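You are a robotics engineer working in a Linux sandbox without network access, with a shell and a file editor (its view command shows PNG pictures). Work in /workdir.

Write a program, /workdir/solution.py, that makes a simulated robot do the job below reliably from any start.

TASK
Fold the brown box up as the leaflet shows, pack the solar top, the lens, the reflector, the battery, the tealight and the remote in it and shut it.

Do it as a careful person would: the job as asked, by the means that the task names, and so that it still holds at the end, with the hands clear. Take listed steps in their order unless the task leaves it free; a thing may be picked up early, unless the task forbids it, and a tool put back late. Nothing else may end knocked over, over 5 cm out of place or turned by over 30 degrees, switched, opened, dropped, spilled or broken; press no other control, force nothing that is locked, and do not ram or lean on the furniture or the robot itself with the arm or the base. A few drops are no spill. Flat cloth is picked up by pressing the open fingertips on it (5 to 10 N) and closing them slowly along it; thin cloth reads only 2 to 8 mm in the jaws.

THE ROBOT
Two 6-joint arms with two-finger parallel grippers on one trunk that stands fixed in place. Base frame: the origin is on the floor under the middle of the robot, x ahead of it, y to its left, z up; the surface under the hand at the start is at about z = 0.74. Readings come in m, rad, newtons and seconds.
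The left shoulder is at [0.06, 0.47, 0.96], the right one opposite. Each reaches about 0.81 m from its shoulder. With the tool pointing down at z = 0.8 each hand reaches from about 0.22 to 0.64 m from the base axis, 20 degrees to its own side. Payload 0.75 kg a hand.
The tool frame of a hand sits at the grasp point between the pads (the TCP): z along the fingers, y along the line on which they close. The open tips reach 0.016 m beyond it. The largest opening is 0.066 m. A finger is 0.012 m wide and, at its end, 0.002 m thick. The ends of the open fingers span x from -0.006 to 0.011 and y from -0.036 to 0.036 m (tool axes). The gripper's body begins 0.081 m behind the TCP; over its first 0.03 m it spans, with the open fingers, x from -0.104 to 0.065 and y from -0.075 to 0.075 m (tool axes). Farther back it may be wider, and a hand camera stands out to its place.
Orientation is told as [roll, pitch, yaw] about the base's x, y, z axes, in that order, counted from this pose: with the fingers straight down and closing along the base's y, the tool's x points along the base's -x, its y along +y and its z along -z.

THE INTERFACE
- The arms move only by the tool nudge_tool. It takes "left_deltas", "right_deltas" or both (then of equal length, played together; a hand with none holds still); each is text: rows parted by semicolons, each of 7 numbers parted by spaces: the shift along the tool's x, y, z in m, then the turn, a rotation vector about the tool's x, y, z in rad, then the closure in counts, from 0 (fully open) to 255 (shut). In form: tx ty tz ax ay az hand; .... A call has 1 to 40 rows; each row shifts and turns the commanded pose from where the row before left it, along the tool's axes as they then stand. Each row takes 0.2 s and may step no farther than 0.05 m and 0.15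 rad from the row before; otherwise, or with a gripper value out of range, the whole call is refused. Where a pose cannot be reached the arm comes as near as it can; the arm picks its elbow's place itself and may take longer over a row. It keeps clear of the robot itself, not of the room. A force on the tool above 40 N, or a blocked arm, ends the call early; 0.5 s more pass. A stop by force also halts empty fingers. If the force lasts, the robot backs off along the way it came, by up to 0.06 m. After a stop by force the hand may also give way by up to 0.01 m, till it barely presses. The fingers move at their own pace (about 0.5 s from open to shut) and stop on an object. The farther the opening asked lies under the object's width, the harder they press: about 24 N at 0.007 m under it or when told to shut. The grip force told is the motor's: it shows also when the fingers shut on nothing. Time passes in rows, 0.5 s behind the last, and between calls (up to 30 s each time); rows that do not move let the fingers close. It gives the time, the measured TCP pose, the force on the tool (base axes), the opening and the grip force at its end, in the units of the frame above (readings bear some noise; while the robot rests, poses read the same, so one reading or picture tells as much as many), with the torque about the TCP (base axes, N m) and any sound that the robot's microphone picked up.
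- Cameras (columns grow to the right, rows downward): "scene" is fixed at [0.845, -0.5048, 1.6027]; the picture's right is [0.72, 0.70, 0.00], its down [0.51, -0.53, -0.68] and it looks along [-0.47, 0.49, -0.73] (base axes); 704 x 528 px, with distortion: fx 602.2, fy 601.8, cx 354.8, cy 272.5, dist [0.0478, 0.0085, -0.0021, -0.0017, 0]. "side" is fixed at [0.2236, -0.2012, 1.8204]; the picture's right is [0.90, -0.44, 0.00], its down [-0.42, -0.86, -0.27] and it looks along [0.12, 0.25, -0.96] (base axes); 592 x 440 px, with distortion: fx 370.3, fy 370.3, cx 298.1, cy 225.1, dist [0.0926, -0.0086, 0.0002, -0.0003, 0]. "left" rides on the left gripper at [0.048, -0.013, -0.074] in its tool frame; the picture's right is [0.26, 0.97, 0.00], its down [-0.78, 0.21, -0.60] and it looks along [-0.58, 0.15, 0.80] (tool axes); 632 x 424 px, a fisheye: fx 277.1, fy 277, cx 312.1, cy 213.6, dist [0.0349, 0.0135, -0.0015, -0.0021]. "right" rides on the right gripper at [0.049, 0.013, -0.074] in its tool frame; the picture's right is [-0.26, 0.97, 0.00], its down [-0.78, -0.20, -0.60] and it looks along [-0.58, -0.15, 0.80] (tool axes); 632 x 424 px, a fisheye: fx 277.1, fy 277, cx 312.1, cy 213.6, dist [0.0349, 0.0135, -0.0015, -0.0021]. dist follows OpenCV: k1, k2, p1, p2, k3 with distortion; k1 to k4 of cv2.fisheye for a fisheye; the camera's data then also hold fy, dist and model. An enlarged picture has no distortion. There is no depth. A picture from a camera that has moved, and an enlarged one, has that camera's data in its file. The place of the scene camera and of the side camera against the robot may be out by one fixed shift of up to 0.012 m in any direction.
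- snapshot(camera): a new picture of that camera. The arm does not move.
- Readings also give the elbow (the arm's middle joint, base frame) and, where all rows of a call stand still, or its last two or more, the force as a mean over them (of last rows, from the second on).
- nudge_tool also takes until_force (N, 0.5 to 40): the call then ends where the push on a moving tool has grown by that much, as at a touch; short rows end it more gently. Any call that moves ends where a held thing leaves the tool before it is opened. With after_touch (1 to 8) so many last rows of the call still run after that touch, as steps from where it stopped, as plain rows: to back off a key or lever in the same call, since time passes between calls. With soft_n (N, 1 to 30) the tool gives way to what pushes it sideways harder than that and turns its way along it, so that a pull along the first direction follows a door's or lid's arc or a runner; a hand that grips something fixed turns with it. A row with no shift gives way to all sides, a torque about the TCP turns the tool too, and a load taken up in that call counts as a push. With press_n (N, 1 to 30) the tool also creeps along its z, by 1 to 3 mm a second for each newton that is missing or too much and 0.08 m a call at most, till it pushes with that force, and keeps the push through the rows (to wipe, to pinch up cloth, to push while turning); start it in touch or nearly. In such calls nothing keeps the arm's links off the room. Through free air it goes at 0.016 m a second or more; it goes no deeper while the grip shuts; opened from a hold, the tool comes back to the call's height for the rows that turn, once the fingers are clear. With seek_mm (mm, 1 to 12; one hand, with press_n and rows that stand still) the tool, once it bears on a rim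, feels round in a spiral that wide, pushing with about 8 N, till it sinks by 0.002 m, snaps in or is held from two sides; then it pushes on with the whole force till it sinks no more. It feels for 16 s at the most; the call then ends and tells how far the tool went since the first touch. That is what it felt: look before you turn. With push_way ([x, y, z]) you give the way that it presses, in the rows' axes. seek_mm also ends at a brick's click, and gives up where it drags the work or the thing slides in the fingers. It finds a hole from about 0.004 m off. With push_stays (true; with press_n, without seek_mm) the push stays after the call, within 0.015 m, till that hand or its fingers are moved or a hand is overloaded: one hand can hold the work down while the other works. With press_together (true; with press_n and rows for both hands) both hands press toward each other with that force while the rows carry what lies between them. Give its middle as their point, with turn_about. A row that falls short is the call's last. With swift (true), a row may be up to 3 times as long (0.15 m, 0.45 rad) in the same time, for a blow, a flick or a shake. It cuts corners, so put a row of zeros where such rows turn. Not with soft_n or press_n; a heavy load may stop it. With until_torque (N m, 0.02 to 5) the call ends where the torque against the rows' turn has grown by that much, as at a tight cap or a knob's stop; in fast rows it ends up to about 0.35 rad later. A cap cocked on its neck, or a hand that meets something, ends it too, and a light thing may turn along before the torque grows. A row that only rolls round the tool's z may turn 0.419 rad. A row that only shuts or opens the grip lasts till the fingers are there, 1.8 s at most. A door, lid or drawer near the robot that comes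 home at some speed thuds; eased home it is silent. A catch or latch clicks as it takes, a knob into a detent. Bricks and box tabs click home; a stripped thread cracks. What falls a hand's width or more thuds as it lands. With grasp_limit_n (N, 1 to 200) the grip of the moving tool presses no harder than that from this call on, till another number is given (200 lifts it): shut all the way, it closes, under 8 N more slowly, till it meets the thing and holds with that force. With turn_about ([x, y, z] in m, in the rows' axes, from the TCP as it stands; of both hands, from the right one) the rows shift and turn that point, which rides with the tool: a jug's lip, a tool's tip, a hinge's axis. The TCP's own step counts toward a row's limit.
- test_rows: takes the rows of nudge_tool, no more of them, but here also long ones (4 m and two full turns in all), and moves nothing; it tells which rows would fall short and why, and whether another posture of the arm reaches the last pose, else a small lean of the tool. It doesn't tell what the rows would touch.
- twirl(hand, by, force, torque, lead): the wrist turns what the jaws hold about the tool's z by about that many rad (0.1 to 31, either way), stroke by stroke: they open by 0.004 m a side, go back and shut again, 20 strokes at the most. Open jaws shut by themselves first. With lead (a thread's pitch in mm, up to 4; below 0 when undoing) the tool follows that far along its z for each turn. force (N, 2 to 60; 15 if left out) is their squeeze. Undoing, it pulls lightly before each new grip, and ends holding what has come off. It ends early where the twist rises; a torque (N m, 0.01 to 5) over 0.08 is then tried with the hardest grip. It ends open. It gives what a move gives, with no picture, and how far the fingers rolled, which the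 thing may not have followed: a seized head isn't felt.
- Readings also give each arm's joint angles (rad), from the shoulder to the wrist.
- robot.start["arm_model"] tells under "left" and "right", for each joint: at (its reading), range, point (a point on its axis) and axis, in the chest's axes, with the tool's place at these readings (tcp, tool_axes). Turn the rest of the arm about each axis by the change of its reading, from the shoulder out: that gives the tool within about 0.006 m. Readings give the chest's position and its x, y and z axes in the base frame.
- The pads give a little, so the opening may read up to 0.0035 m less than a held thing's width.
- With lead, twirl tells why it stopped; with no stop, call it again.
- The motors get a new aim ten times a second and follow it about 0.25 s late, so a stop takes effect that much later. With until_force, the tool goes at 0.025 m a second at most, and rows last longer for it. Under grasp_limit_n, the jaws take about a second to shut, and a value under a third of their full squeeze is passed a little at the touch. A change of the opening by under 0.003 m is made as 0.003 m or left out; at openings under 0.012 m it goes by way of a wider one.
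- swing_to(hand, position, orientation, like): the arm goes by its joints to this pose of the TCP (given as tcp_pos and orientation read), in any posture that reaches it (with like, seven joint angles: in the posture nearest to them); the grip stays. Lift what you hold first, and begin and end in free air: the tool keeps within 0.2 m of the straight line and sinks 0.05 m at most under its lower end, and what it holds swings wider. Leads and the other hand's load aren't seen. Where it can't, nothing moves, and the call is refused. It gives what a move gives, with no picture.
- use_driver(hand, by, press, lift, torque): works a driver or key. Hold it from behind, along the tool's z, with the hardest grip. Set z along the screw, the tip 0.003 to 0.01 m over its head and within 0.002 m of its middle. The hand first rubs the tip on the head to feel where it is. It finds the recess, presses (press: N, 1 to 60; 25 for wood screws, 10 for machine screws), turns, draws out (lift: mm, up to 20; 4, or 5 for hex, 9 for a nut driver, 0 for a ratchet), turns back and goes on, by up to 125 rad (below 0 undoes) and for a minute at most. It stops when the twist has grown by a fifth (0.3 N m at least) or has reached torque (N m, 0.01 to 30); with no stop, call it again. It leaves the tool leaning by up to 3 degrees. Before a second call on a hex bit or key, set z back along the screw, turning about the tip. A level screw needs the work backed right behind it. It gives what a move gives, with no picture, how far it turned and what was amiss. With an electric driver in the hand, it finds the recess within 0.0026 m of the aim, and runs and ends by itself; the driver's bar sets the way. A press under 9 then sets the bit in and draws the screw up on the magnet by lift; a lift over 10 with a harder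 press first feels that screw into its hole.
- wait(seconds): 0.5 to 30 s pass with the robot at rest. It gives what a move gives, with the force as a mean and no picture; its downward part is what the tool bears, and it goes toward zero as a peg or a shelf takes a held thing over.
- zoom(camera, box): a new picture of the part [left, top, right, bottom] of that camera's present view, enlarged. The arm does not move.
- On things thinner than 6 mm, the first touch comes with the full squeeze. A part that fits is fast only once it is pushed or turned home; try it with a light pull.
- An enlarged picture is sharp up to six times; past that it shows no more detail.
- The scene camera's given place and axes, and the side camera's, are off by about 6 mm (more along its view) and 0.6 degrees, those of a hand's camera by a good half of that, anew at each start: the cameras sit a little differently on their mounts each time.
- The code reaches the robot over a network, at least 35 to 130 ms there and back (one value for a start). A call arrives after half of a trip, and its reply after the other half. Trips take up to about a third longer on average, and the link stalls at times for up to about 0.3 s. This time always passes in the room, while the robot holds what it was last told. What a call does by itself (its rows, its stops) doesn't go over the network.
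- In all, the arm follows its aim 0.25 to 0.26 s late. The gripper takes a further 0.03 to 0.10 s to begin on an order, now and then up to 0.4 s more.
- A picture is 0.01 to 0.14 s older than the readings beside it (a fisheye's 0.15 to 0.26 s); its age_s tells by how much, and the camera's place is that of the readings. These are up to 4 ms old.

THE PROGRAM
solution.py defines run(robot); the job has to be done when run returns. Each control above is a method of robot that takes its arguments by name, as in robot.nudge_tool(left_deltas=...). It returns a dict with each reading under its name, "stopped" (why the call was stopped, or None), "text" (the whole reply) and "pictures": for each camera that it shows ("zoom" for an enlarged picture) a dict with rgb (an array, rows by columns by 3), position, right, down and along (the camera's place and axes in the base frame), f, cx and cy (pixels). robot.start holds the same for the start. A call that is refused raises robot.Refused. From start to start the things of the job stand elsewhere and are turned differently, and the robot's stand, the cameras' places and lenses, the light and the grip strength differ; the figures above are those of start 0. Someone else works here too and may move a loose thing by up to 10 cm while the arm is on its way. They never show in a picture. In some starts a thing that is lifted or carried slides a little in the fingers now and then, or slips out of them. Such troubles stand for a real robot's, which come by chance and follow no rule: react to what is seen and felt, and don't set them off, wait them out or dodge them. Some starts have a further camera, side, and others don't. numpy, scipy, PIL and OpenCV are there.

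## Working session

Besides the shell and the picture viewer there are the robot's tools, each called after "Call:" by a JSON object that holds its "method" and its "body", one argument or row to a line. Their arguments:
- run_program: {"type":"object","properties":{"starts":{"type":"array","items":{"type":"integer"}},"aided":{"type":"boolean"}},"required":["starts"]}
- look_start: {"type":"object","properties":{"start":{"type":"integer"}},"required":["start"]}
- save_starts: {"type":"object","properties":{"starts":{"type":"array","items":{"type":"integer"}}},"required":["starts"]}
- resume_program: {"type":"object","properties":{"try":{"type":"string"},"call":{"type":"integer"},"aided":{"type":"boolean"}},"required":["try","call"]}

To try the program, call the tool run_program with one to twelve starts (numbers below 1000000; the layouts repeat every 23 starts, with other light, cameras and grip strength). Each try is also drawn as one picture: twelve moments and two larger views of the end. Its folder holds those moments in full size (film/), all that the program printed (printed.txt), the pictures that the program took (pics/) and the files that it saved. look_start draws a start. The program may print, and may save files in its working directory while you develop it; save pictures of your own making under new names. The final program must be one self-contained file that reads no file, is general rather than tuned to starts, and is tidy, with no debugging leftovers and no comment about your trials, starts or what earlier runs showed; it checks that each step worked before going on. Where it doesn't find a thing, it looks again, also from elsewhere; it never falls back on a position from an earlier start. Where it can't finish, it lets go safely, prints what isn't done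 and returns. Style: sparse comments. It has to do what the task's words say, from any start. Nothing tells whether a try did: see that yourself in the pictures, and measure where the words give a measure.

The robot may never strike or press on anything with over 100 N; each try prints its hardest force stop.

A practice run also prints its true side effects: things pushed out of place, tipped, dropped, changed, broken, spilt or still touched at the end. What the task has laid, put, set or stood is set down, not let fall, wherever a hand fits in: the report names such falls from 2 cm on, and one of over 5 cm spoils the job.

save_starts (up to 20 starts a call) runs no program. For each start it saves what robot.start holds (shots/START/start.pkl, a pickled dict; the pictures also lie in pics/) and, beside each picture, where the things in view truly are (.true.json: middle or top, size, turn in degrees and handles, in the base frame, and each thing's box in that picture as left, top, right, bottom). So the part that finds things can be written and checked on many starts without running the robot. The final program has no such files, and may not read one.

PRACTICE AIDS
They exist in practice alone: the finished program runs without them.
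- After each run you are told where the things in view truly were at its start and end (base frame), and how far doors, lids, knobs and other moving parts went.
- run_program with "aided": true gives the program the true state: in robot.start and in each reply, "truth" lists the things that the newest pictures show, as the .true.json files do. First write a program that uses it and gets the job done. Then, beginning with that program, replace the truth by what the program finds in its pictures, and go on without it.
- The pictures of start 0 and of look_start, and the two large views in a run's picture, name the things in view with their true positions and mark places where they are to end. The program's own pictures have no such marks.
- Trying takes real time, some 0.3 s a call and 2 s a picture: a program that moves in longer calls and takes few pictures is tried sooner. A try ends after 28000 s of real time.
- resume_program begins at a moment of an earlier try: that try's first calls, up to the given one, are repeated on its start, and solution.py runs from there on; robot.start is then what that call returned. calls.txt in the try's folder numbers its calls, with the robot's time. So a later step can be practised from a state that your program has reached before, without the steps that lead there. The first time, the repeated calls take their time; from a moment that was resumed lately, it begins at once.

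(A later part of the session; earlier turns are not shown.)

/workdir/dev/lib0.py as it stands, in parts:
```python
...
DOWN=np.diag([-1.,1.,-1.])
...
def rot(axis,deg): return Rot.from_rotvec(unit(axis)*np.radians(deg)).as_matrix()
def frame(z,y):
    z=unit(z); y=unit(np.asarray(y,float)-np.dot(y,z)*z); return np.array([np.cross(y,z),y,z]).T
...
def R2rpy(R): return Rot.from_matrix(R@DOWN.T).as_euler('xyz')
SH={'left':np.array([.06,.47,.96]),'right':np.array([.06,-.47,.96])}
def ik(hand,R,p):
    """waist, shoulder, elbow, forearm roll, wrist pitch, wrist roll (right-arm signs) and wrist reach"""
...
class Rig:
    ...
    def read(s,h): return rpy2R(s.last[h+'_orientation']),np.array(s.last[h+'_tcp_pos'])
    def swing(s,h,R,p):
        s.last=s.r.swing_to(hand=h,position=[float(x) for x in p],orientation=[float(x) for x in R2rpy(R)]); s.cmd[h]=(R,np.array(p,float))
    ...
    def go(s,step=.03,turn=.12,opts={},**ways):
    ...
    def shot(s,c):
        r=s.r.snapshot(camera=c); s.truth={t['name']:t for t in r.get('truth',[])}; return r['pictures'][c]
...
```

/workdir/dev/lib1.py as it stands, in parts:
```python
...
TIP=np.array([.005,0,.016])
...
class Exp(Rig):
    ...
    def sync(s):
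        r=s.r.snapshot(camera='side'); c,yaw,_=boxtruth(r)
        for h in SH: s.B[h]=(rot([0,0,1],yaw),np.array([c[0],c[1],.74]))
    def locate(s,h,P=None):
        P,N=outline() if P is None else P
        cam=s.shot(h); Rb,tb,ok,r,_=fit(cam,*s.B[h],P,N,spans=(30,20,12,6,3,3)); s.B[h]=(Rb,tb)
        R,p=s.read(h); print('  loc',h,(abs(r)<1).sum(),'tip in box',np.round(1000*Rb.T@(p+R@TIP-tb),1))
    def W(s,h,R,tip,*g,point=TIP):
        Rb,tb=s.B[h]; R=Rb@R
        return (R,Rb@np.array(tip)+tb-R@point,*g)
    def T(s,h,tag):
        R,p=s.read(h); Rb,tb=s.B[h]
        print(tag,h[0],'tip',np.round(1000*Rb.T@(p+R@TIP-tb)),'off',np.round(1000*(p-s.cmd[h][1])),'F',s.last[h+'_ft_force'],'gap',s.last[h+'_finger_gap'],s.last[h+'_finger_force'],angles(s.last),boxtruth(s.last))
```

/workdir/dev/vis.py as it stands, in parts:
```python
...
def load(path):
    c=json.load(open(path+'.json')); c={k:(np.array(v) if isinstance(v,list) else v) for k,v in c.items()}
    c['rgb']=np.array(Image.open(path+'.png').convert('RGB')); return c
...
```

Call:
{"method": "run_program", "body": {
  "starts": [7],
  "aided": true
}}

```text
start 7: the program ran to its end; ended at 35 s after 21 calls; force stops 0; side effects: none; picture: runs/009_start7/film.png
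truly, at the start (base frame, m): brown box middle [0.462, -0.051, 0.741], turned -179.0 degrees; solar top middle [0.328, 0.237, 0.75], turned 12.0 degrees; brown box inside top [0.462, -0.053, 0.743], turned -179.0 degrees; lens middle [0.311, 0.319, 0.751], turned 13.0 degrees; reflector middle [0.423, 0.219, 0.752], turned 0.0 degrees; battery middle [0.46, 0.361, 0.748], turned 7.0 degrees; tealight middle [0.532, 0.234, 0.753], turned 45.0 degrees; remote middle [0.632, 0.242, 0.748], turned 14.0 degrees; brown box right front ear middle [0.332, 0.079, 0.741], turned to -0.0 degrees (shut 90.0, open 0.0); brown box right side middle [0.335, -0.054, 0.741], turned to 0.0 degrees (shut 90.0, open 0.0); brown box inner wall middle [0.458, 0.138, 0.741], turned to 0.0 degrees (shut 90.0, open 0.0); brown box wall top middle [0.459, 0.11, 0.741], turned to -0.0 degrees (shut 90.0, open 0.0); brown box front wall middle [0.459, 0.081, 0.741], turned to -0.0 degrees (shut 90.0, open 0.0); brown box right back ear middle [0.337, -0.185, 0.741], turned to 0.0 degrees (shut 90.0, open 0.0); brown box left front ear middle [0.586, 0.084, 0.741], turned to -0.0 degrees (shut 90.0, open 0.0); brown box back wall middle [0.464, -0.184, 0.741], turned to -0.0 degrees (shut 90.0, open 0.0)
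truly, at the end (base frame, m): brown box middle [0.478, -0.05, 0.741], turned 179.0 degrees; solar top middle [0.328, 0.237, 0.75], turned 12.0 degrees; brown box inside top [0.478, -0.052, 0.743], turned 179.0 degrees; lens middle [0.311, 0.319, 0.751], turned 13.0 degrees; reflector middle [0.423, 0.219, 0.752], turned 0.0 degrees; battery middle [0.46, 0.361, 0.748], turned 7.0 degrees; tealight middle [0.532, 0.234, 0.753], turned 45.0 degrees; remote middle [0.632, 0.242, 0.748], turned 14.0 degrees; brown box right side middle [0.351, -0.049, 0.742], turned to 0.2 degrees (shut 90.0, open 0.0); brown box right back ear middle [0.35, -0.181, 0.742], turned to 0.2 degrees (shut 90.0, open 0.0); brown box back wall middle [0.477, -0.183, 0.742], turned to 0.0 degrees (shut 90.0, open 0.0); brown box right front ear middle [0.352, 0.083, 0.742], turned to 0.1 degrees (shut 90.0, open 0.0); brown box front wall middle [0.479, 0.082, 0.742], turned to 0.0 degrees (shut 90.0, open 0.0); brown box wall top middle [0.479, 0.111, 0.742], turned to -0.0 degrees (shut 90.0, open 0.0); brown box left side middle [0.605, -0.051, 0.742], turned to 0.0 degrees (shut 90.0, open 0.0); brown box right lid wing middle [0.358, -0.312, 0.742], turned to 0.0 degrees (shut 90.0, open 0.0)
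truly, parts that move: brown box right front ear turns from 90 (shut) to 0 (open) degrees: -0 at the start, -0 to 0.1 on the way, 0.1 at the end; brown box right side turns from 90 (shut) to 0 (open) degrees: 0 at the start, 0 to 9.5 on the way, 0.2 at the end; brown box inner wall turns from 90 (shut) to 0 (open) degrees: 0 at the start, 0 to 0 on the way, -0 at the end; brown box wall top turns from 90 (shut) to 0 (open) degrees: -0 at the start, -0 to -0 on the way, -0 at the end; brown box front wall turns from 90 (shut) to 0 (open) degrees: -0 at the start, -0 to 0.1 on the way, 0 at the end; brown box right back ear turns from 90 (shut) to 0 (open) degrees: 0 at the start, 0 to 0.2 on the way, 0.2 at the end; brown box left front ear turns from 90 (shut) to 0 (open) degrees: -0 at the start, -0 to -0 on the way, -0 at the end; brown box back wall turns from 90 (shut) to 0 (open) degrees: -0 at the start, -0 to 0.1 on the way, 0 at the end
  loc right 106 tip in box [128.5  19.9  85.1]
  loc right 100 tip in box [127.   23.8  40.1]
hover r tip [127.  24.  40.] off [-2. -1. -2.] F [0.6, 1.2, 4.0] gap 0.0661 0.1 {} ([0.462, -0.051, 0.741], -179.0, 0)
down r tip [122.  22.   4.] off [ 1. -2.  7.] F [-7.0, -10.6, 20.8] gap 0.0652 0.1 {} ([0.463, -0.05, 0.741], -179.0, 0)
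close r tip [120.  21.   4.] off [ 3. -1.  7.] F [-6.6, -10.0, 19.8] gap 0.0622 5.8 {} ([0.463, -0.049, 0.741], -179.0, 0)
roll 4 r tip [120.  21.   6.] off [ 1. -0.  7.] F [-8.0, -11.0, 19.0] gap 0.0619 5.7 {'R side': 5} ([0.463, -0.049, 0.741], -179.0, 0)
roll 8 r tip [120.  20.   9.] off [ 1. -0.  7.] F [-8.4, -11.2, 18.3] gap 0.0619 5.1 {'R side': 10} ([0.463, -0.049, 0.741], -179.0, 0)
roll 12 r tip [115.  20.  10.] off [6. 0. 7.] F [-1.3, -4.5, 13.3] gap 0.0462 0.1 {} ([0.461, -0.049, 0.741], -179.0, 0)
roll 16 r tip [109.  20.  10.] off [3. 0. 7.] F [-5.2, -7.4, 16.0] gap 0.0291 0.0 {} ([0.458, -0.049, 0.741], -179.0, 0)
roll 20 r tip [103.  20.   9.] off [ 1. -0.  6.] F [-4.6, -6.8, 14.7] gap 0.0101 0.1 {} ([0.455, -0.049, 0.741], -179.0, 0)
roll 25 r tip [100.  19.   7.] off [-5.  1.  7.] F [-12.0, -13.4, 20.0] gap 0.0 16.4 {} ([0.452, -0.048, 0.741], -179.0, 0)
roll 30 r tip [97. 16.  8.] off [-7.  4. 10.] F [-13.7, -11.9, 21.8] gap 0.0 16.5 {} ([0.456, -0.046, 0.741], -180.0, 0)
roll 40 r tip [97. 16.  8.] off [-8.  4. 11.] F [-10.8, -9.0, 17.4] gap 0.0 16.5 {} ([0.456, -0.046, 0.741], -180.0, 0)
open r tip [100.   7.  25.] off [-12.  12.  28.] F [-7.6, -6.1, 16.8] gap 0.0638 0.1 {} ([0.481, -0.038, 0.741], 179.0, 0)
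up r tip [103.  27.  38.] off [-13.  -7. -19.] F [15.0, 15.2, -6.9] gap 0.0661 0.0 {} ([0.478, -0.05, 0.741], 179.0, 0)
wait r tip [103.  28.  41.] off [-13.  -7. -16.] F [10.1, 10.0, -5.5] gap 0.0661 0.0 {} ([0.478, -0.05, 0.741], 179.0, 0)
```

```bash
cd /workdir/dev
cat ../runs/009_start7/calls.txt | head -12 | tr '\n' ';'; cat > e4.py <<'E'
def run(robot):
    g=Exp(robot); h='right'
    R=frame([0,0,-1],[1,0,0]); F=TIP+[0,-.033,0]
    g.swing(h,*g.W(h,R,[.09,.02,.10],point=F))
    g.locate(h); g.go(right=[g.W(h,R,[.09,.02,.04],point=F)],step=.015); g.locate(h); g.T(h,'hover')
    R=rot([0,1,0],3)@R
    g.go(right=[g.W(h,R,[.093,.02,-.002],point=F)],step=.005); g.T(h,f'down')
    g.go(right=[g.W(h,R,[.093,.02,-.002],255,point=F)],opts=dict(grasp_limit_n=9)); g.T(h,f'close')
    for a in (20,35,50):
        F=TIP+[0,-g.last['right_finger_gap']/2,0]
        g.go(right=[g.W(h,rot([0,1,0],-a)@R,[.093,.02,-.002],255,point=F)],turn=.12); g.T(h,f'roll {a}')
    g.shot(h)
    g.go(right=[(*g.cmd[h],0)]); g.T(h,'open')
    g.go(right=[(g.cmd[h][0],g.cmd[h][1]+[0,0,.06])]); g.T(h,'up')
    g.last=robot.wait(seconds=10); g.T(h,'wait')
E
cat lib0.py lib1.py e4.py > ../solution.py
```

```text
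1 0.1 s snapshot;2 2.1 s swing_to;3 2.2 s snapshot;4 3.8 s nudge_tool;5 3.8 s snapshot;6 6.4 s nudge_tool;7 6.5 s snapshot;8 12.0 s nudge_tool;9 12.1 s snapshot;10 13.0 s nudge_tool;11 14.2 s nudge_tool;12 16.0 s nudge_tool;
```

Call:
{"method": "run_program", "body": {
  "starts": [4],
  "aided": true
}}

```text
start 4: the program ran to its end; ended at 26 s after 14 calls; force stops 1, the hardest at 48 N; side effects: none; picture: runs/010_start4/film.png
truly, at the start (base frame, m): brown box middle [0.381, -0.029, 0.741], turned 173.0 degrees; solar top middle [0.349, 0.234, 0.75], turned -2.0 degrees; brown box inside top [0.381, -0.031, 0.743], turned 173.0 degrees; lens middle [0.334, 0.333, 0.751], turned 40.0 degrees; reflector middle [0.468, 0.237, 0.752], turned -1.0 degrees; battery middle [0.45, 0.347, 0.748], turned -2.0 degrees; tealight middle [0.568, 0.197, 0.753], turned 24.0 degrees; remote middle [0.603, 0.297, 0.748], turned 49.0 degrees; brown box right side middle [0.255, -0.013, 0.741], turned to 0.0 degrees (shut 90.0, open 0.0); brown box front wall middle [0.398, 0.102, 0.741], turned to -0.0 degrees (shut 90.0, open 0.0); brown box back wall middle [0.364, -0.161, 0.741], turned to -0.0 degrees (shut 90.0, open 0.0); brown box inner wall middle [0.405, 0.159, 0.741], turned to 0.0 degrees (shut 90.0, open 0.0); brown box left side middle [0.507, -0.045, 0.741], turned to 0.0 degrees (shut 90.0, open 0.0); brown box wall top middle [0.401, 0.131, 0.741], turned to -0.0 degrees (shut 90.0, open 0.0); brown box right front ear middle [0.272, 0.118, 0.741], turned to -0.0 degrees (shut 90.0, open 0.0); brown box right back ear middle [0.238, -0.144, 0.741], turned to 0.0 degrees (shut 90.0, open 0.0)
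truly, at the end (base frame, m): brown box middle [0.404, -0.035, 0.742], turned 171.0 degrees; solar top middle [0.349, 0.234, 0.75], turned -2.0 degrees; brown box inside top [0.404, -0.037, 0.743], turned 171.0 degrees; lens middle [0.334, 0.333, 0.751], turned 40.0 degrees; reflector middle [0.468, 0.237, 0.752], turned -1.0 degrees; battery middle [0.45, 0.347, 0.748], turned -2.0 degrees; tealight middle [0.568, 0.197, 0.753], turned 24.0 degrees; remote middle [0.603, 0.297, 0.748], turned 49.0 degrees; brown box right side middle [0.278, -0.016, 0.742], turned to 0.2 degrees (shut 90.0, open 0.0); brown box right back ear middle [0.258, -0.146, 0.742], turned to 0.5 degrees (shut 90.0, open 0.0); brown box right front ear middle [0.298, 0.115, 0.742], turned to 0.0 degrees (shut 90.0, open 0.0); brown box back wall middle [0.384, -0.166, 0.742], turned to -0.3 degrees (shut 90.0, open 0.0); brown box front wall middle [0.424, 0.096, 0.742], turned to 0.1 degrees (shut 90.0, open 0.0); brown box wall top middle [0.428, 0.124, 0.742], turned to 0.0 degrees (shut 90.0, open 0.0); brown box inner wall middle [0.433, 0.152, 0.742], turned to 0.0 degrees (shut 90.0, open 0.0); brown box right lid wing middle [0.248, -0.277, 0.742], turned to 0.0 degrees (shut 90.0, open 0.0)
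truly, parts that move: brown box right side turns from 90 (shut) to 0 (open) degrees: 0 at the start, -1.9 to 0.2 on the way, 0.2 at the end; brown box front wall turns from 90 (shut) to 0 (open) degrees: -0 at the start, -0 to 0.1 on the way, 0.1 at the end; brown box back wall turns from 90 (shut) to 0 (open) degrees: -0 at the start, -1.5 to 0.3 on the way, -0.3 at the end; brown box inner wall turns from 90 (shut) to 0 (open) degrees: 0 at the start, 0 to 0 on the way, 0 at the end; brown box left side turns from 90 (shut) to 0 (open) degrees: 0 at the start, 0 to 0 on the way, -0 at the end; brown box wall top turns from 90 (shut) to 0 (open) degrees: -0 at the start, -0 to -0 on the way, 0 at the end; brown box right front ear turns from 90 (shut) to 0 (open) degrees: -0 at the start, -0 to 0.2 on the way, 0 at the end; brown box right back ear turns from 90 (shut) to 0 (open) degrees: 0 at the start, 0 to 1 on the way, 0.5 at the end
  loc right 87 tip in box [117.5  22.3  81.5]
  loc right 81 tip in box [125.8  24.2  38.1]
hover r tip [126.  24.  38.] off [-0. -0. -2.] F [0.8, 1.2, 4.1] gap 0.066 0.1 {} ([0.381, -0.029, 0.741], 173.0, 0)
down r tip [125.  26.   5.] off [ 0. -6.  8.] F [-3.0, -10.3, 9.6] gap 0.066 0.0 {} ([0.381, -0.029, 0.741], 173.0, 0)
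close r tip [124.  23.   4.] off [ 1. -4.  8.] F [-1.5, -6.5, 9.8] gap 0.0 0.1 {} ([0.381, -0.029, 0.741], 173.0, 0)
roll 20 r tip [106.  20.   6.] off [-12.   3.   8.] F [-8.4, -7.0, 8.7] gap 0.0 0.0 {} ([0.398, -0.035, 0.742], 172.0, 0)
roll 35 r tip [104.  18.   8.] off [-10.   5.  10.] F [-8.5, -5.6, 10.3] gap 0.0 0.1 {} ([0.399, -0.036, 0.741], 172.0, 0)
roll 50 r tip [102.  17.  10.] off [-8.  5. 13.] F [-8.3, -4.4, 11.8] gap 0.0 0.1 {} ([0.399, -0.036, 0.741], 172.0, 0)
STOP stopped in row 1 (right hand): the force on the tool passed its limit at 48 N (the readings are from after the stop); the commanded pose is now the measured one
open r tip [117.  12.  33.] off [0. 0. 0.] F [-1.2, -1.1, 1.9] gap 0.0572 0.1 {'R side': -1, 'R back ear': 1} ([0.405, -0.031, 0.744], 171.0, 1)
up r tip [118.  17.  79.] off [ -0.  -4. -15.] F [10.7, 12.7, -7.7] gap 0.066 0.1 {'R side': -2, 'R back ear': 1, 'back wall': -2} ([0.406, -0.035, 0.77], 171.0, 7)
wait r tip [119.  18.  80.] off [ -1.  -5. -13.] F [7.2, 8.9, -5.6] gap 0.066 0.0 {} ([0.404, -0.035, 0.742], 171.0, 0)
```

```bash
cd /workdir/dev; cat > e5.py <<'E'
def pinch(g,h,y,N,rolls,turn):
    F=TIP+[0,-.033,0]; R0=frame([0,0,-1],[1,0,0])
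    g.go(**{h:[g.W(h,R0,[.09,y,.09],0,point=F)]}); g.sync(); g.locate(h)
    for tilt in (2,4,6,0):
        g.go(**{h:[g.W(h,R0,[.09,y,.04],0,point=F)]},step=.015); g.locate(h)
        R=rot([0,1,0],tilt)@R0
        g.go(**{h:[g.W(h,R,[.092,y,-.002],point=F)]},step=.005)
        g.go(**{h:[(*g.cmd[h],90)]},opts=dict(grasp_limit_n=N)); g.T(h,f'close {tilt}')
        if g.last[h+'_finger_gap']>.052: break
        g.go(**{h:[(g.cmd[h][0],g.cmd[h][1]+[0,0,.02])]})
    for a in rolls:
        F=TIP+[0,-g.last[h+'_finger_gap']/2,0]
        g.go(**{h:[g.W(h,rot([0,1,0],-a)@R,[.092,y,-.002],130,point=F)]},turn=turn); g.T(h,f'roll {a}')
        if g.last[h+'_finger_force']<1: break
    g.shot(h)
    g.go(**{h:[(g.cmd[h][0],g.cmd[h][1]+[0,0,.006],0)]}); g.T(h,'open')
    g.go(**{h:[(g.cmd[h][0],g.cmd[h][1]+[0,0,.06])]}); g.T(h,'up')
def run(robot):
    g=Exp(robot); h='right'
    g.swing(h,*g.W(h,frame([0,0,-1],[1,0,0]),[.12,.02,.10]))
    pinch(g,h,.02,9,(20,35,50),.12)
    pinch(g,h,.02,5,(25,45),.14)
E
cat lib0.py lib1.py e5.py > ../solution.py
```

```text
(no output)
```

Call:
{"method": "run_program", "body": {
  "starts": [7],
  "aided": true
}}

```text
start 7: the program ran to its end; ended at 31 s after 24 calls; force stops 0; side effects: none; picture: runs/011_start7/film.png
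truly, at the start (base frame, m): brown box middle [0.462, -0.051, 0.741], turned -179.0 degrees; solar top middle [0.328, 0.237, 0.75], turned 12.0 degrees; brown box inside top [0.462, -0.053, 0.743], turned -179.0 degrees; lens middle [0.311, 0.319, 0.751], turned 13.0 degrees; reflector middle [0.423, 0.219, 0.752], turned 0.0 degrees; battery middle [0.46, 0.361, 0.748], turned 7.0 degrees; tealight middle [0.532, 0.234, 0.753], turned 45.0 degrees; remote middle [0.632, 0.242, 0.748], turned 14.0 degrees; brown box right front ear middle [0.332, 0.079, 0.741], turned to -0.0 degrees (shut 90.0, open 0.0); brown box right side middle [0.335, -0.054, 0.741], turned to 0.0 degrees (shut 90.0, open 0.0); brown box inner wall middle [0.458, 0.138, 0.741], turned to 0.0 degrees (shut 90.0, open 0.0); brown box wall top middle [0.459, 0.11, 0.741], turned to -0.0 degrees (shut 90.0, open 0.0); brown box front wall middle [0.459, 0.081, 0.741], turned to -0.0 degrees (shut 90.0, open 0.0); brown box right back ear middle [0.337, -0.185, 0.741], turned to 0.0 degrees (shut 90.0, open 0.0); brown box left front ear middle [0.586, 0.084, 0.741], turned to -0.0 degrees (shut 90.0, open 0.0); brown box back wall middle [0.464, -0.184, 0.741], turned to -0.0 degrees (shut 90.0, open 0.0)
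truly, at the end (base frame, m): brown box middle [0.465, -0.048, 0.741], turned 180.0 degrees; solar top middle [0.328, 0.237, 0.75], turned 12.0 degrees; brown box inside top [0.465, -0.05, 0.743], turned 180.0 degrees; lens middle [0.311, 0.319, 0.751], turned 13.0 degrees; reflector middle [0.423, 0.219, 0.752], turned 0.0 degrees; battery middle [0.46, 0.361, 0.748], turned 7.0 degrees; tealight middle [0.532, 0.234, 0.753], turned 45.0 degrees; remote middle [0.632, 0.242, 0.748], turned 14.0 degrees; brown box right side middle [0.337, -0.048, 0.742], turned to 0.1 degrees (shut 90.0, open 0.0); brown box right back ear middle [0.337, -0.18, 0.742], turned to 0.2 degrees (shut 90.0, open 0.0); brown box right front ear middle [0.338, 0.084, 0.742], turned to 0.1 degrees (shut 90.0, open 0.0); brown box back wall middle [0.464, -0.181, 0.741], turned to -0.0 degrees (shut 90.0, open 0.0); brown box front wall middle [0.465, 0.084, 0.742], turned to 0.1 degrees (shut 90.0, open 0.0); brown box wall top middle [0.465, 0.113, 0.742], turned to -0.0 degrees (shut 90.0, open 0.0); brown box right lid wing middle [0.346, -0.311, 0.742], turned to 0.0 degrees (shut 90.0, open 0.0); brown box inner wall middle [0.465, 0.141, 0.742], turned to -0.0 degrees (shut 90.0, open 0.0)
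truly, parts that move: brown box right front ear turns from 90 (shut) to 0 (open) degrees: -0 at the start, -0 to 0.1 on the way, 0.1 at the end; brown box right side turns from 90 (shut) to 0 (open) degrees: 0 at the start, 0 to 0.1 on the way, 0.1 at the end; brown box inner wall turns from 90 (shut) to 0 (open) degrees: 0 at the start, 0 to 0 on the way, -0 at the end; brown box wall top turns from 90 (shut) to 0 (open) degrees: -0 at the start, -0 to -0 on the way, -0 at the end; brown box front wall turns from 90 (shut) to 0 (open) degrees: -0 at the start, -0 to 0.2 on the way, 0.1 at the end; brown box right back ear turns from 90 (shut) to 0 (open) degrees: 0 at the start, 0 to 0.2 on the way, 0.2 at the end; brown box left front ear turns from 90 (shut) to 0 (open) degrees: -0 at the start, -0 to -0 on the way, -0 at the end; brown box back wall turns from 90 (shut) to 0 (open) degrees: -0 at the start, -0 to 0.1 on the way, -0 at the end
  loc right 105 tip in box [126.2  21.7  79.6]
  loc right 100 tip in box [126.1  23.   39.2]
close 2 r tip [121.  21.   3.] off [ 4. -0.  6.] F [-0.9, -2.7, 15.0] gap 0.0605 7.8 {} ([0.464, -0.05, 0.741], -179.0, 0)
roll 20 r tip [116.  20.  13.] off [5. 0. 5.] F [2.7, 1.5, 10.9] gap 0.0434 0.0 {} ([0.46, -0.05, 0.741], -179.0, 0)
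open r tip [120.  17.  16.] off [0. 3. 2.] F [1.9, 4.0, 11.3] gap 0.0652 0.1 {} ([0.465, -0.048, 0.741], -180.0, 0)
up r tip [129.  26.  53.] off [ -7.  -5. -21.] F [0.2, 1.5, -7.2] gap 0.0661 0.0 {} ([0.463, -0.051, 0.741], -180.0, 0)
  loc right 106 tip in box [128.   25.9  70.6]
  loc right 102 tip in box [123.3  24.4  40.5]
close 2 r tip [121.  21.   4.] off [ 4. -1.  7.] F [-4.1, -6.6, 17.2] gap 0.0608 6.3 {} ([0.465, -0.049, 0.741], -180.0, 0)
roll 25 r tip [115.  20.  15.] off [ 5. -0.  5.] F [2.1, 1.8, 11.6] gap 0.0423 0.1 {} ([0.461, -0.049, 0.741], -180.0, 0)
open r tip [119.  16.  19.] off [1. 4. 3.] F [0.7, 2.3, 12.3] gap 0.065 0.0 {} ([0.466, -0.046, 0.741], 179.0, 0)
up r tip [127.  26.  54.] off [ -6.  -5. -22.] F [0.3, 0.5, -5.8] gap 0.0661 0.0 {} ([0.465, -0.048, 0.741], 180.0, 0)
```

```bash
cd /workdir/dev
cat > e6.py <<'E'
def run(robot):
    g=Exp(robot)
    RL=frame([-.2,.45,-.87],[-1,0,0])
    g.swing('right',DOWN,[.4,-.45,.9])
    g.swing('left',*g.W('left',RL,[0,-.08,.07])); g.locate('left')
    g.go(left=[g.W('left',RL,[0,-.08,.02],120),g.W('left',RL,[0,-.08,-.008])],step=.007); g.T('left','hold')
    h='right'
    for k,(tilt,dz,push) in enumerate(((50,0,.02),(50,-.006,.025),(56,-.003,.025),(15,0,.012),(30,0,.012))):
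        R=rot([1,0,0],-tilt)@frame([0,0,-1],[0,1,0]); F=TIP+[0,.033,0]
        if ik(h,*g.W(h,R,[0,.41,0],point=F))[0] is None: print('far')
        w=lambda y,z: g.W(h,R,[0,y,z],point=F)
        if k==0: g.swing(h,*w(.43,.09))
        else: g.go(right=[w(.43,.07)])
        g.sync(); g.locate(h)
        g.go(right=[w(.411,.012)],step=.015)
        e=g.read(h)[1]-g.cmd[h][1]; g.B[h]=(g.B[h][0],g.B[h][1]-[e[0],e[1],0])
        g.go(right=[w(.411,dz)],step=.004); g.T(h,f'tilt {tilt} down')
        g.go(right=[w(.411-push/2,dz)],step=.003); g.T(h,f' in')
        g.go(right=[w(.411-push,dz)],step=.003); g.T(h,f' in')
        g.shot(h)
        g.go(right=[w(.411-push,.018)],step=.002); g.T(h,f' up')
        g.go(right=[w(.43,.018)],step=.015)
E
cat lib0.py lib1.py e6.py > ../solution.py
```

```text
(no output)
```

Call:
{"method": "run_program", "body": {
  "starts": [7],
  "aided": true
}}

```text
start 7: the program ran to its end; ended at 62 s after 55 calls; force stops 0; side effects: spares box is still touched; picture: runs/012_start7/film.png
truly, at the start (base frame, m): brown box middle [0.462, -0.051, 0.741], turned -179.0 degrees; solar top middle [0.328, 0.237, 0.75], turned 12.0 degrees; brown box inside top [0.462, -0.053, 0.743], turned -179.0 degrees; lens middle [0.311, 0.319, 0.751], turned 13.0 degrees; reflector middle [0.423, 0.219, 0.752], turned 0.0 degrees; battery middle [0.46, 0.361, 0.748], turned 7.0 degrees; tealight middle [0.532, 0.234, 0.753], turned 45.0 degrees; remote middle [0.632, 0.242, 0.748], turned 14.0 degrees; brown box right front ear middle [0.332, 0.079, 0.741], turned to -0.0 degrees (shut 90.0, open 0.0); brown box right side middle [0.335, -0.054, 0.741], turned to 0.0 degrees (shut 90.0, open 0.0); brown box inner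 wall middle [0.458, 0.138, 0.741], turned to 0.0 degrees (shut 90.0, open 0.0); brown box wall top middle [0.459, 0.11, 0.741], turned to -0.0 degrees (shut 90.0, open 0.0); brown box front wall middle [0.459, 0.081, 0.741], turned to -0.0 degrees (shut 90.0, open 0.0); brown box right back ear middle [0.337, -0.185, 0.741], turned to 0.0 degrees (shut 90.0, open 0.0); brown box left front ear middle [0.586, 0.084, 0.741], turned to -0.0 degrees (shut 90.0, open 0.0); brown box back wall middle [0.464, -0.184, 0.741], turned to -0.0 degrees (shut 90.0, open 0.0)
truly, at the end (base frame, m): brown box middle [0.469, -0.063, 0.741], turned 180.0 degrees; solar top middle [0.328, 0.237, 0.75], turned 12.0 degrees; brown box inside top [0.469, -0.064, 0.743], turned 180.0 degrees; lens middle [0.311, 0.319, 0.751], turned 13.0 degrees; reflector middle [0.423, 0.219, 0.752], turned 0.0 degrees; battery middle [0.46, 0.361, 0.748], turned 7.0 degrees; tealight middle [0.532, 0.234, 0.753], turned 45.0 degrees; remote middle [0.632, 0.242, 0.748], turned 14.0 degrees; brown box front wall middle [0.47, 0.07, 0.742], turned to 0.1 degrees (shut 90.0, open 0.0); brown box lid flap middle [0.468, -0.445, 0.742], turned to 0.4 degrees (shut 90.0, open 0.0); brown box wall top middle [0.47, 0.098, 0.742], turned to -0.0 degrees (shut 90.0, open 0.0); brown box inner wall middle [0.47, 0.127, 0.742], turned to -0.0 degrees (shut 90.0, open 0.0); brown box right front ear middle [0.343, 0.07, 0.742], turned to 0.1 degrees (shut 90.0, open 0.0); brown box left front ear middle [0.597, 0.069, 0.742], turned to 0.1 degrees (shut 90.0, open 0.0); brown box lid middle [0.468, -0.322, 0.742], turned to -0.0 degrees (shut 90.0, open 0.0); brown box right side middle [0.342, -0.062, 0.742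], turned to 0.1 degrees (shut 90.0, open 0.0)
truly, parts that move: brown box right front ear turns from 90 (shut) to 0 (open) degrees: -0 at the start, -0 to 0.1 on the way, 0.1 at the end; brown box right side turns from 90 (shut) to 0 (open) degrees: 0 at the start, 0 to 0.1 on the way, 0.1 at the end; brown box inner wall turns from 90 (shut) to 0 (open) degrees: 0 at the start, 0 to 0 on the way, -0 at the end; brown box wall top turns from 90 (shut) to 0 (open) degrees: -0 at the start, -0 to -0 on the way, -0 at the end; brown box front wall turns from 90 (shut) to 0 (open) degrees: -0 at the start, -0 to 0.1 on the way, 0.1 at the end; brown box right back ear turns from 90 (shut) to 0 (open) degrees: 0 at the start, 0 to 0 on the way, 0 at the end; brown box left front ear turns from 90 (shut) to 0 (open) degrees: -0 at the start, -0 to 0.1 on the way, 0.1 at the end; brown box back wall turns from 90 (shut) to 0 (open) degrees: -0 at the start, -0 to -0 on the way, -0 at the end
r tip [  4. 390.  23.] off [ -4. -20.  -2.] F [-1.1, -11.5, 10.7] gap 0.065 0.0 {} ([0.469, -0.061, 0.741], -180.0, 0)
 up r tip [  3. 385.  30.] off [ -3. -15. -14.] F [9.6, -8.7, -8.4] gap 0.0661 0.1 {'lid': 1} ([0.469, -0.061, 0.741], -180.0, 0)
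  loc right 195 tip in box [ -4.5 404.3  78.9]
tilt 50 down r tip [  4. 391.  21.] off [-4. -1.  2.] F [-13.5, 1.9, 14.5] gap 0.0644 0.1 {} ([0.469, -0.062, 0.741], -180.0, 0)
 in r tip [  4. 391.  21.] off [ -4. -14.   1.] F [-2.9, -9.0, 15.1] gap 0.0641 0.1 {} ([0.469, -0.062, 0.741], -180.0, 0)
 in r tip [  2. 391.  21.] off [ -3. -26.   1.] F [-3.9, -13.7, 16.1] gap 0.0647 0.1 {} ([0.469, -0.062, 0.741], -180.0, 0)
 up r tip [  4. 365.  30.] off [ -3.   0. -13.] F [9.7, -2.7, -8.2] gap 0.0661 0.0 {} ([0.469, -0.062, 0.741], -180.0, 0)
  loc right 174 tip in box [  5.5 409.   81.9]
tilt 56 down r tip [  5. 395.  23.] off [-5. -3. -1.] F [-12.0, 2.1, 11.0] gap 0.065 0.0 {} ([0.469, -0.062, 0.741], -180.0, 0)
 in r tip [  3. 395.  23.] off [ -3. -15.  -2.] F [-1.4, -10.2, 11.0] gap 0.0644 0.0 {} ([0.469, -0.062, 0.741], -180.0, 0)
 in r tip [ -0. 392.  23.] off [ -0. -24.  -2.] F [1.3, -13.0, 8.3] gap 0.0652 0.0 {} ([0.469, -0.062, 0.741], -180.0, 0)
 up r tip [  1. 389.  33.] off [ -1. -21. -12.] F [9.7, -11.2, -8.4] gap 0.0661 0.1 {'lid': 2} ([0.469, -0.062, 0.741], -180.0, 0)
  loc right 173 tip in box [  0.  396.1  73.1]
tilt 15 down r tip [  2. 382.   7.] off [-2. -3. -2.] F [-1.7, -1.6, 6.3] gap 0.0661 0.1 {'lid flap': 1} ([0.469, -0.062, 0.741], -180.0, 0)
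 in r tip [  2. 382.   7.] off [-2. -9. -2.] F [2.0, -3.3, 8.0] gap 0.0661 0.1 {'lid flap': 1} ([0.469, -0.062, 0.741], -180.0, 0)
 in r tip [  1. 382.   6.] off [ -1. -15.  -2.] F [2.2, -5.7, 8.0] gap 0.0661 0.2 {'lid flap': 1} ([0.469, -0.062, 0.741], -180.0, 0)
 up r tip [  4. 375.  14.] off [ -4.  -7. -12.] F [7.4, -3.0, -8.1] gap 0.0661 0.0 {'lid flap': 1, 'lid': 1} ([0.469, -0.063, 0.741], 180.0, 0)
  loc right 191 tip in box [  6.1 400.   69.3]
tilt 30 down r tip [  1. 386.  14.] off [-1. -3. -2.] F [3.2, -1.3, 3.8] gap 0.0661 0.1 {'lid flap': 1} ([0.469, -0.063, 0.741], 180.0, 0)
 in r tip [  2. 382.  13.] off [-1. -5. -4.] F [2.8, -1.8, 3.4] gap 0.0661 0.1 {'lid flap': 1} ([0.469, -0.063, 0.741], 180.0, 0)
 in r tip [  1. 382.  13.] off [ -0. -11.  -4.] F [5.9, -6.5, 6.8] gap 0.0658 0.1 {} ([0.469, -0.063, 0.741], 180.0, 0)
 up r tip [  5. 372.  20.] off [ -4.  -1. -14.] F [8.6, -1.5, -8.3] gap 0.0661 0.1 {} ([0.469, -0.063, 0.741], 180.0, 0)
```

```bash
cd /workdir; head -12 runs/012_start7/printed.txt | cut -c1-170
```

```text
  loc left 146 tip in box [  4.4 -90.   56.8]
hold l tip [ -5. -76.   9.] off [ 4. -4. 17.] F [-9.2, 9.5, 23.9] gap 0.035 0.1 {} ([0.468, -0.061, 0.741], -180.0, 0)
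  loc right 174 tip in box [ 10.8 397.6 104.4]
tilt 50 down r tip [  6. 390.  24.] off [-6. -1. -2.] F [-13.8, 3.0, 10.9] gap 0.0652 0.1 {} ([0.469, -0.061, 0.741], -180.0, 0)
 in r tip [  5. 390.  23.] off [ -5. -10.  -2.] F [-1.2, -5.2, 9.0] gap 0.065 0.1 {} ([0.469, -0.061, 0.741], -180.0, 0)
 in r tip [  4. 390.  23.] off [ -4. -20.  -2.] F [-1.1, -11.5, 10.7] gap 0.065 0.0 {} ([0.469, -0.061, 0.741], -180.0, 0)
 up r tip [  3. 385.  30.] off [ -3. -15. -14.] F [9.6, -8.7, -8.4] gap 0.0661 0.1 {'lid': 1} ([0.469, -0.061, 0.741], -180.0, 0)
  loc right 195 tip in box [ -4.5 404.3  78.9]
tilt 50 down r tip [  4. 391.  21.] off [-4. -1.  2.] F [-13.5, 1.9, 14.5] gap 0.0644 0.1 {} ([0.469, -0.062, 0.741], -180.0, 0)
 in r tip [  4. 391.  21.] off [ -4. -14.   1.] F [-2.9, -9.0, 15.1] gap 0.0641 0.1 {} ([0.469, -0.062, 0.741], -180.0, 0)
 in r tip [  2. 391.  21.] off [ -3. -26.   1.] F [-3.9, -13.7, 16.1] gap 0.0647 0.1 {} ([0.469, -0.062, 0.741], -180.0, 0)
 up r tip [  4. 365.  30.] off [ -3.   0. -13.] F [9.7, -2.7, -8.2] gap 0.0661 0.0 {} ([0.469, -0.062, 0.741], -180.0, 0)
```

```bash
cd /workdir/dev
cat >> lib0.py <<'E'
def fk(hand,q):
    h,q1,q2=q[:3]; el=np.arctan2(.3,.06)-q1; fp=q1+q2-np.pi/2
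    r=.3059*np.cos(el)+.3*np.cos(fp); z=.3059*np.sin(el)-.3*np.sin(fp)
    R=Rot.from_euler('ZY',[h,fp]).as_matrix()@Rot.from_euler('XYX',q[3:]).as_matrix()@np.array([[0,0,1],[0,1,0],[-1,0,0.]])
    return R,SH[hand]+[r*np.cos(h),r*np.sin(h),z]+.1998*R[:,2]
def joints(hand,r):
    q=np.array(r[hand+'_joint angles'])[[0,1,3,4,5,6]]
    return q*([-1,1,1,-1,1,-1] if hand=='left' else 1)
E
cat > e7.py <<'E'
def run(robot):
    g=Exp(robot); rng=np.random.default_rng(2); log=[]
    g.swing('right',DOWN,[.3,-.45,1.0])
    for h in ('left','right'):
        sg=1 if h=='left' else -1
        R=frame([.3,-sg*.4,-1],[sg,0.3,0]); p=np.array([.40,.10 if h=='left' else -.2,.88])
        q0,_=ik(h,R,p); g.swing(h,R,p); q=q0.copy()
        def to(q1,n,pic):
            nonlocal q
            g.go(**{h:[fk(h,q+(q1-q)*t) for t in np.arange(1,n+1)/n]},step=.049,turn=.149); q=q1
            log.append((h,q.copy(),n,joints(h,g.last),g.read(h),g.last[h+'_ft_force'],g.shot(h) if pic else None))
        for j in (0,3,4,5):
            e=np.eye(6)[j]
            for a,n in ((.1,8),(.08,2),(.06,2),(.04,2),(0,4),(.08,1),(0,1),(.08,3)):
                to(q0+a*e*(1 if j==0 else 1.5),n,True)
            to(q0,4,False)
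        for k in range(50):
            while True:
                q1=q+rng.choice([-1,1],6)*rng.uniform(.03,.15,6); R1,p1=fk(h,q1)
                if .82<p1[2]<1.05 and np.all(abs(q1-q0)<[.4,.6,.7,.6,.7,.8]) and p1[0]<.55 and p1[0]>.3 and q1[2]>.7: break
            to(q1,int(rng.choice([3,6,10])),False)
        g.go(**{h:[(DOWN,[.3,sg*.45,1.0])]},step=.045)
    pickle.dump((robot.start['truth'][0],log),open('cal.pkl','wb'))
E
python3 - <<'E'
from lib0 import *
s=pickle.load(open('../shots/0/start.pkl','rb'))
for h in SH:
    R,p=fk(h,joints(h,s)); print(p,s[h+'_tcp_pos'],R2rpy(R),s[h+'_orientation'])
b,m,data=pickle.load(open('../runs/005_start7/cal.pkl','rb'))
for h,cam,rd,cmd in data[::8]:
    R,p=fk(h,joints(h,rd)); print(h,np.round(1000*(p-rd[h+'_tcp_pos']),1),np.round(R2rpy(R)-rd[h+'_orientation'],3))
E
cat lib0.py lib1.py e7.py > ../solution.py
```

```text
[0.34177896 0.28167354 1.01362806] [0.3411, 0.2818, 1.0138] [0.00635048 0.01308233 0.00035426] [0.007, 0.011, 0.0]
[ 0.28695828 -0.00139535  0.98713764] [0.2876, -0.0017, 0.9879] [-0.01472357  0.00949827  0.00707695] [-0.014, 0.007, 0.005]
left [0.6 0.  0. ] [ 0.001 -0.002 -0.   ]
left [-0.2 -0.2 -1. ] [ 0.002  0.003 -0.002]
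left [ 0.1 -0.6 -0.5] [-0.     0.    -0.001]
right [ 0.2 -0.1 -0.7] [-0.001  0.002 -0.   ]
right [ 0.1 -0.1 -0.6] [-0.     0.001  0.002]
right [0.4 0.3 0. ] [ 0.001  0.001 -0.001]
```

Call:
{"method": "run_program", "body": {
  "starts": [7,12],
  "aided": true
}}

```text
start 7: the program ran to its end; ended at 291 s after 242 calls; force stops 0; side effects: none; picture: runs/013_start7/film.png
truly, at the start (base frame, m): brown box middle [0.462, -0.051, 0.741], turned -179.0 degrees; solar top middle [0.328, 0.237, 0.75], turned 12.0 degrees; brown box inside top [0.462, -0.053, 0.743], turned -179.0 degrees; lens middle [0.311, 0.319, 0.751], turned 13.0 degrees; reflector middle [0.423, 0.219, 0.752], turned 0.0 degrees; battery middle [0.46, 0.361, 0.748], turned 7.0 degrees; tealight middle [0.532, 0.234, 0.753], turned 45.0 degrees; remote middle [0.632, 0.242, 0.748], turned 14.0 degrees; brown box right front ear middle [0.332, 0.079, 0.741], turned to -0.0 degrees (shut 90.0, open 0.0); brown box right side middle [0.335, -0.054, 0.741], turned to 0.0 degrees (shut 90.0, open 0.0); brown box inner wall middle [0.458, 0.138, 0.741], turned to 0.0 degrees (shut 90.0, open 0.0); brown box wall top middle [0.459, 0.11, 0.741], turned to -0.0 degrees (shut 90.0, open 0.0); brown box front wall middle [0.459, 0.081, 0.741], turned to -0.0 degrees (shut 90.0, open 0.0); brown box right back ear middle [0.337, -0.185, 0.741], turned to 0.0 degrees (shut 90.0, open 0.0); brown box left front ear middle [0.586, 0.084, 0.741], turned to -0.0 degrees (shut 90.0, open 0.0); brown box back wall middle [0.464, -0.184, 0.741], turned to -0.0 degrees (shut 90.0, open 0.0)
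truly, at the end (base frame, m): brown box middle [0.462, -0.051, 0.741], turned -179.0 degrees; solar top middle [0.328, 0.237, 0.75], turned 12.0 degrees; brown box inside top [0.462, -0.053, 0.743], turned -179.0 degrees; lens middle [0.311, 0.319, 0.751], turned 13.0 degrees; reflector middle [0.423, 0.219, 0.752], turned 0.0 degrees; battery middle [0.46, 0.361, 0.748], turned 7.0 degrees; tealight middle [0.532, 0.234, 0.753], turned 45.0 degrees; remote middle [0.632, 0.242, 0.748], turned 14.0 degrees; brown box right lid wing middle [0.35, -0.316, 0.741], turned to 0.0 degrees (shut 90.0, open 0.0); brown box lid flap middle [0.469, -0.433, 0.741], turned to 0.0 degrees (shut 90.0, open 0.0); brown box lid middle [0.467, -0.311, 0.741], turned to 0.0 degrees (shut 90.0, open 0.0); stock carton middle [0.485, 0.645, 0.765], turned -91.0 degrees; brown box right back ear middle [0.337, -0.185, 0.741], turned to 0.0 degrees (shut 90.0, open 0.0); brown box back wall middle [0.464, -0.184, 0.741], turned to -0.0 degrees (shut 90.0, open 0.0); brown box left lid wing middle [0.584, -0.312, 0.741], turned to 0.0 degrees (shut 90.0, open 0.0); brown box inner wall middle [0.458, 0.138, 0.741], turned to 0.0 degrees (shut 90.0, open 0.0)
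truly, parts that move: brown box right front ear turns from 90 (shut) to 0 (open) degrees: -0 at the start, -0 to -0 on the way, -0 at the end; brown box right side turns from 90 (shut) to 0 (open) degrees: 0 at the start, 0 to 0 on the way, 0 at the end; brown box inner wall turns from 90 (shut) to 0 (open) degrees: 0 at the start, 0 to 0 on the way, 0 at the end; brown box wall top turns from 90 (shut) to 0 (open) degrees: -0 at the start, -0 to -0 on the way, -0 at the end; brown box front wall turns from 90 (shut) to 0 (open) degrees: -0 at the start, -0 to -0 on the way, -0 at the end; brown box right back ear turns from 90 (shut) to 0 (open) degrees: 0 at the start, 0 to 0 on the way, 0 at the end; brown box left front ear turns from 90 (shut) to 0 (open) degrees: -0 at the start, -0 to -0 on the way, -0 at the end; brown box back wall turns from 90 (shut) to 0 (open) degrees: -0 at the start, -0 to -0 on the way, -0 at the end

start 12: the program ran to its end; ended at 289 s after 242 calls; force stops 0; side effects: none; picture: runs/013_start12/film.png
truly, at the start (base frame, m): brown box middle [0.426, -0.06, 0.741], turned -170.0 degrees; solar top middle [0.374, 0.211, 0.75], turned 6.0 degrees; brown box inside top [0.426, -0.061, 0.743], turned -170.0 degrees; lens middle [0.293, 0.24, 0.751], turned 7.0 degrees; reflector middle [0.479, 0.223, 0.752], turned -28.0 degrees; battery middle [0.452, 0.295, 0.748], turned 18.0 degrees; tealight middle [0.547, 0.243, 0.753], turned -6.0 degrees; remote middle [0.644, 0.225, 0.748], turned 11.0 degrees; brown box right side middle [0.301, -0.082, 0.741], turned to 0.0 degrees (shut 90.0, open 0.0); brown box right front ear middle [0.277, 0.048, 0.741], turned to -0.0 degrees (shut 90.0, open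 0.0); brown box front wall middle [0.402, 0.071, 0.741], turned to -0.0 degrees (shut 90.0, open 0.0); brown box wall top middle [0.397, 0.099, 0.741], turned to -0.0 degrees (shut 90.0, open 0.0); brown box inner wall middle [0.392, 0.127, 0.741], turned to 0.0 degrees (shut 90.0, open 0.0); brown box right back ear middle [0.325, -0.212, 0.741], turned to 0.0 degrees (shut 90.0, open 0.0); stock carton middle [0.485, 0.645, 0.765], turned -91.0 degrees; brown box back wall middle [0.45, -0.19, 0.741], turned to -0.0 degrees (shut 90.0, open 0.0)
truly, at the end (base frame, m): brown box middle [0.426, -0.06, 0.741], turned -170.0 degrees; solar top middle [0.374, 0.211, 0.75], turned 6.0 degrees; brown box inside top [0.426, -0.061, 0.743], turned -170.0 degrees; lens middle [0.293, 0.24, 0.751], turned 7.0 degrees; reflector middle [0.479, 0.223, 0.752], turned -28.0 degrees; battery middle [0.452, 0.295, 0.748], turned 18.0 degrees; tealight middle [0.547, 0.243, 0.753], turned -6.0 degrees; remote middle [0.644, 0.225, 0.748], turned 11.0 degrees; brown box right lid wing middle [0.358, -0.339, 0.741], turned to 0.0 degrees (shut 90.0, open 0.0); brown box lid flap middle [0.495, -0.435, 0.741], turned to 0.0 degrees (shut 90.0, open 0.0); brown box lid middle [0.473, -0.315, 0.741], turned to 0.0 degrees (shut 90.0, open 0.0); brown box right back ear middle [0.325, -0.212, 0.741], turned to 0.0 degrees (shut 90.0, open 0.0); stock carton middle [0.485, 0.645, 0.765], turned -91.0 degrees; brown box back wall middle [0.45, -0.19, 0.741], turned to -0.0 degrees (shut 90.0, open 0.0); brown box left lid wing middle [0.589, -0.297, 0.741], turned to 0.0 degrees (shut 90.0, open 0.0); brown box inner wall middle [0.392, 0.127, 0.741], turned to 0.0 degrees (shut 90.0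, open 0.0)
truly, parts that move: brown box right side turns from 90 (shut) to 0 (open) degrees: 0 at the start, 0 to 0 on the way, 0 at the end; brown box right front ear turns from 90 (shut) to 0 (open) degrees: -0 at the start, -0 to -0 on the way, -0 at the end; brown box front wall turns from 90 (shut) to 0 (open) degrees: -0 at the start, -0 to -0 on the way, -0 at the end; brown box wall top turns from 90 (shut) to 0 (open) degrees: -0 at the start, -0 to -0 on the way, -0 at the end; brown box inner wall turns from 90 (shut) to 0 (open) degrees: 0 at the start, 0 to 0 on the way, 0 at the end; brown box right back ear turns from 90 (shut) to 0 (open) degrees: 0 at the start, 0 to 0 on the way, 0 at the end; brown box back wall turns from 90 (shut) to 0 (open) degrees: -0 at the start, -0 to -0 on the way, -0 at the end; brown box right lid wing turns from 90 (shut) to 0 (open) degrees: 0 at the start, 0 to 0 on the way, 0 at the end
```

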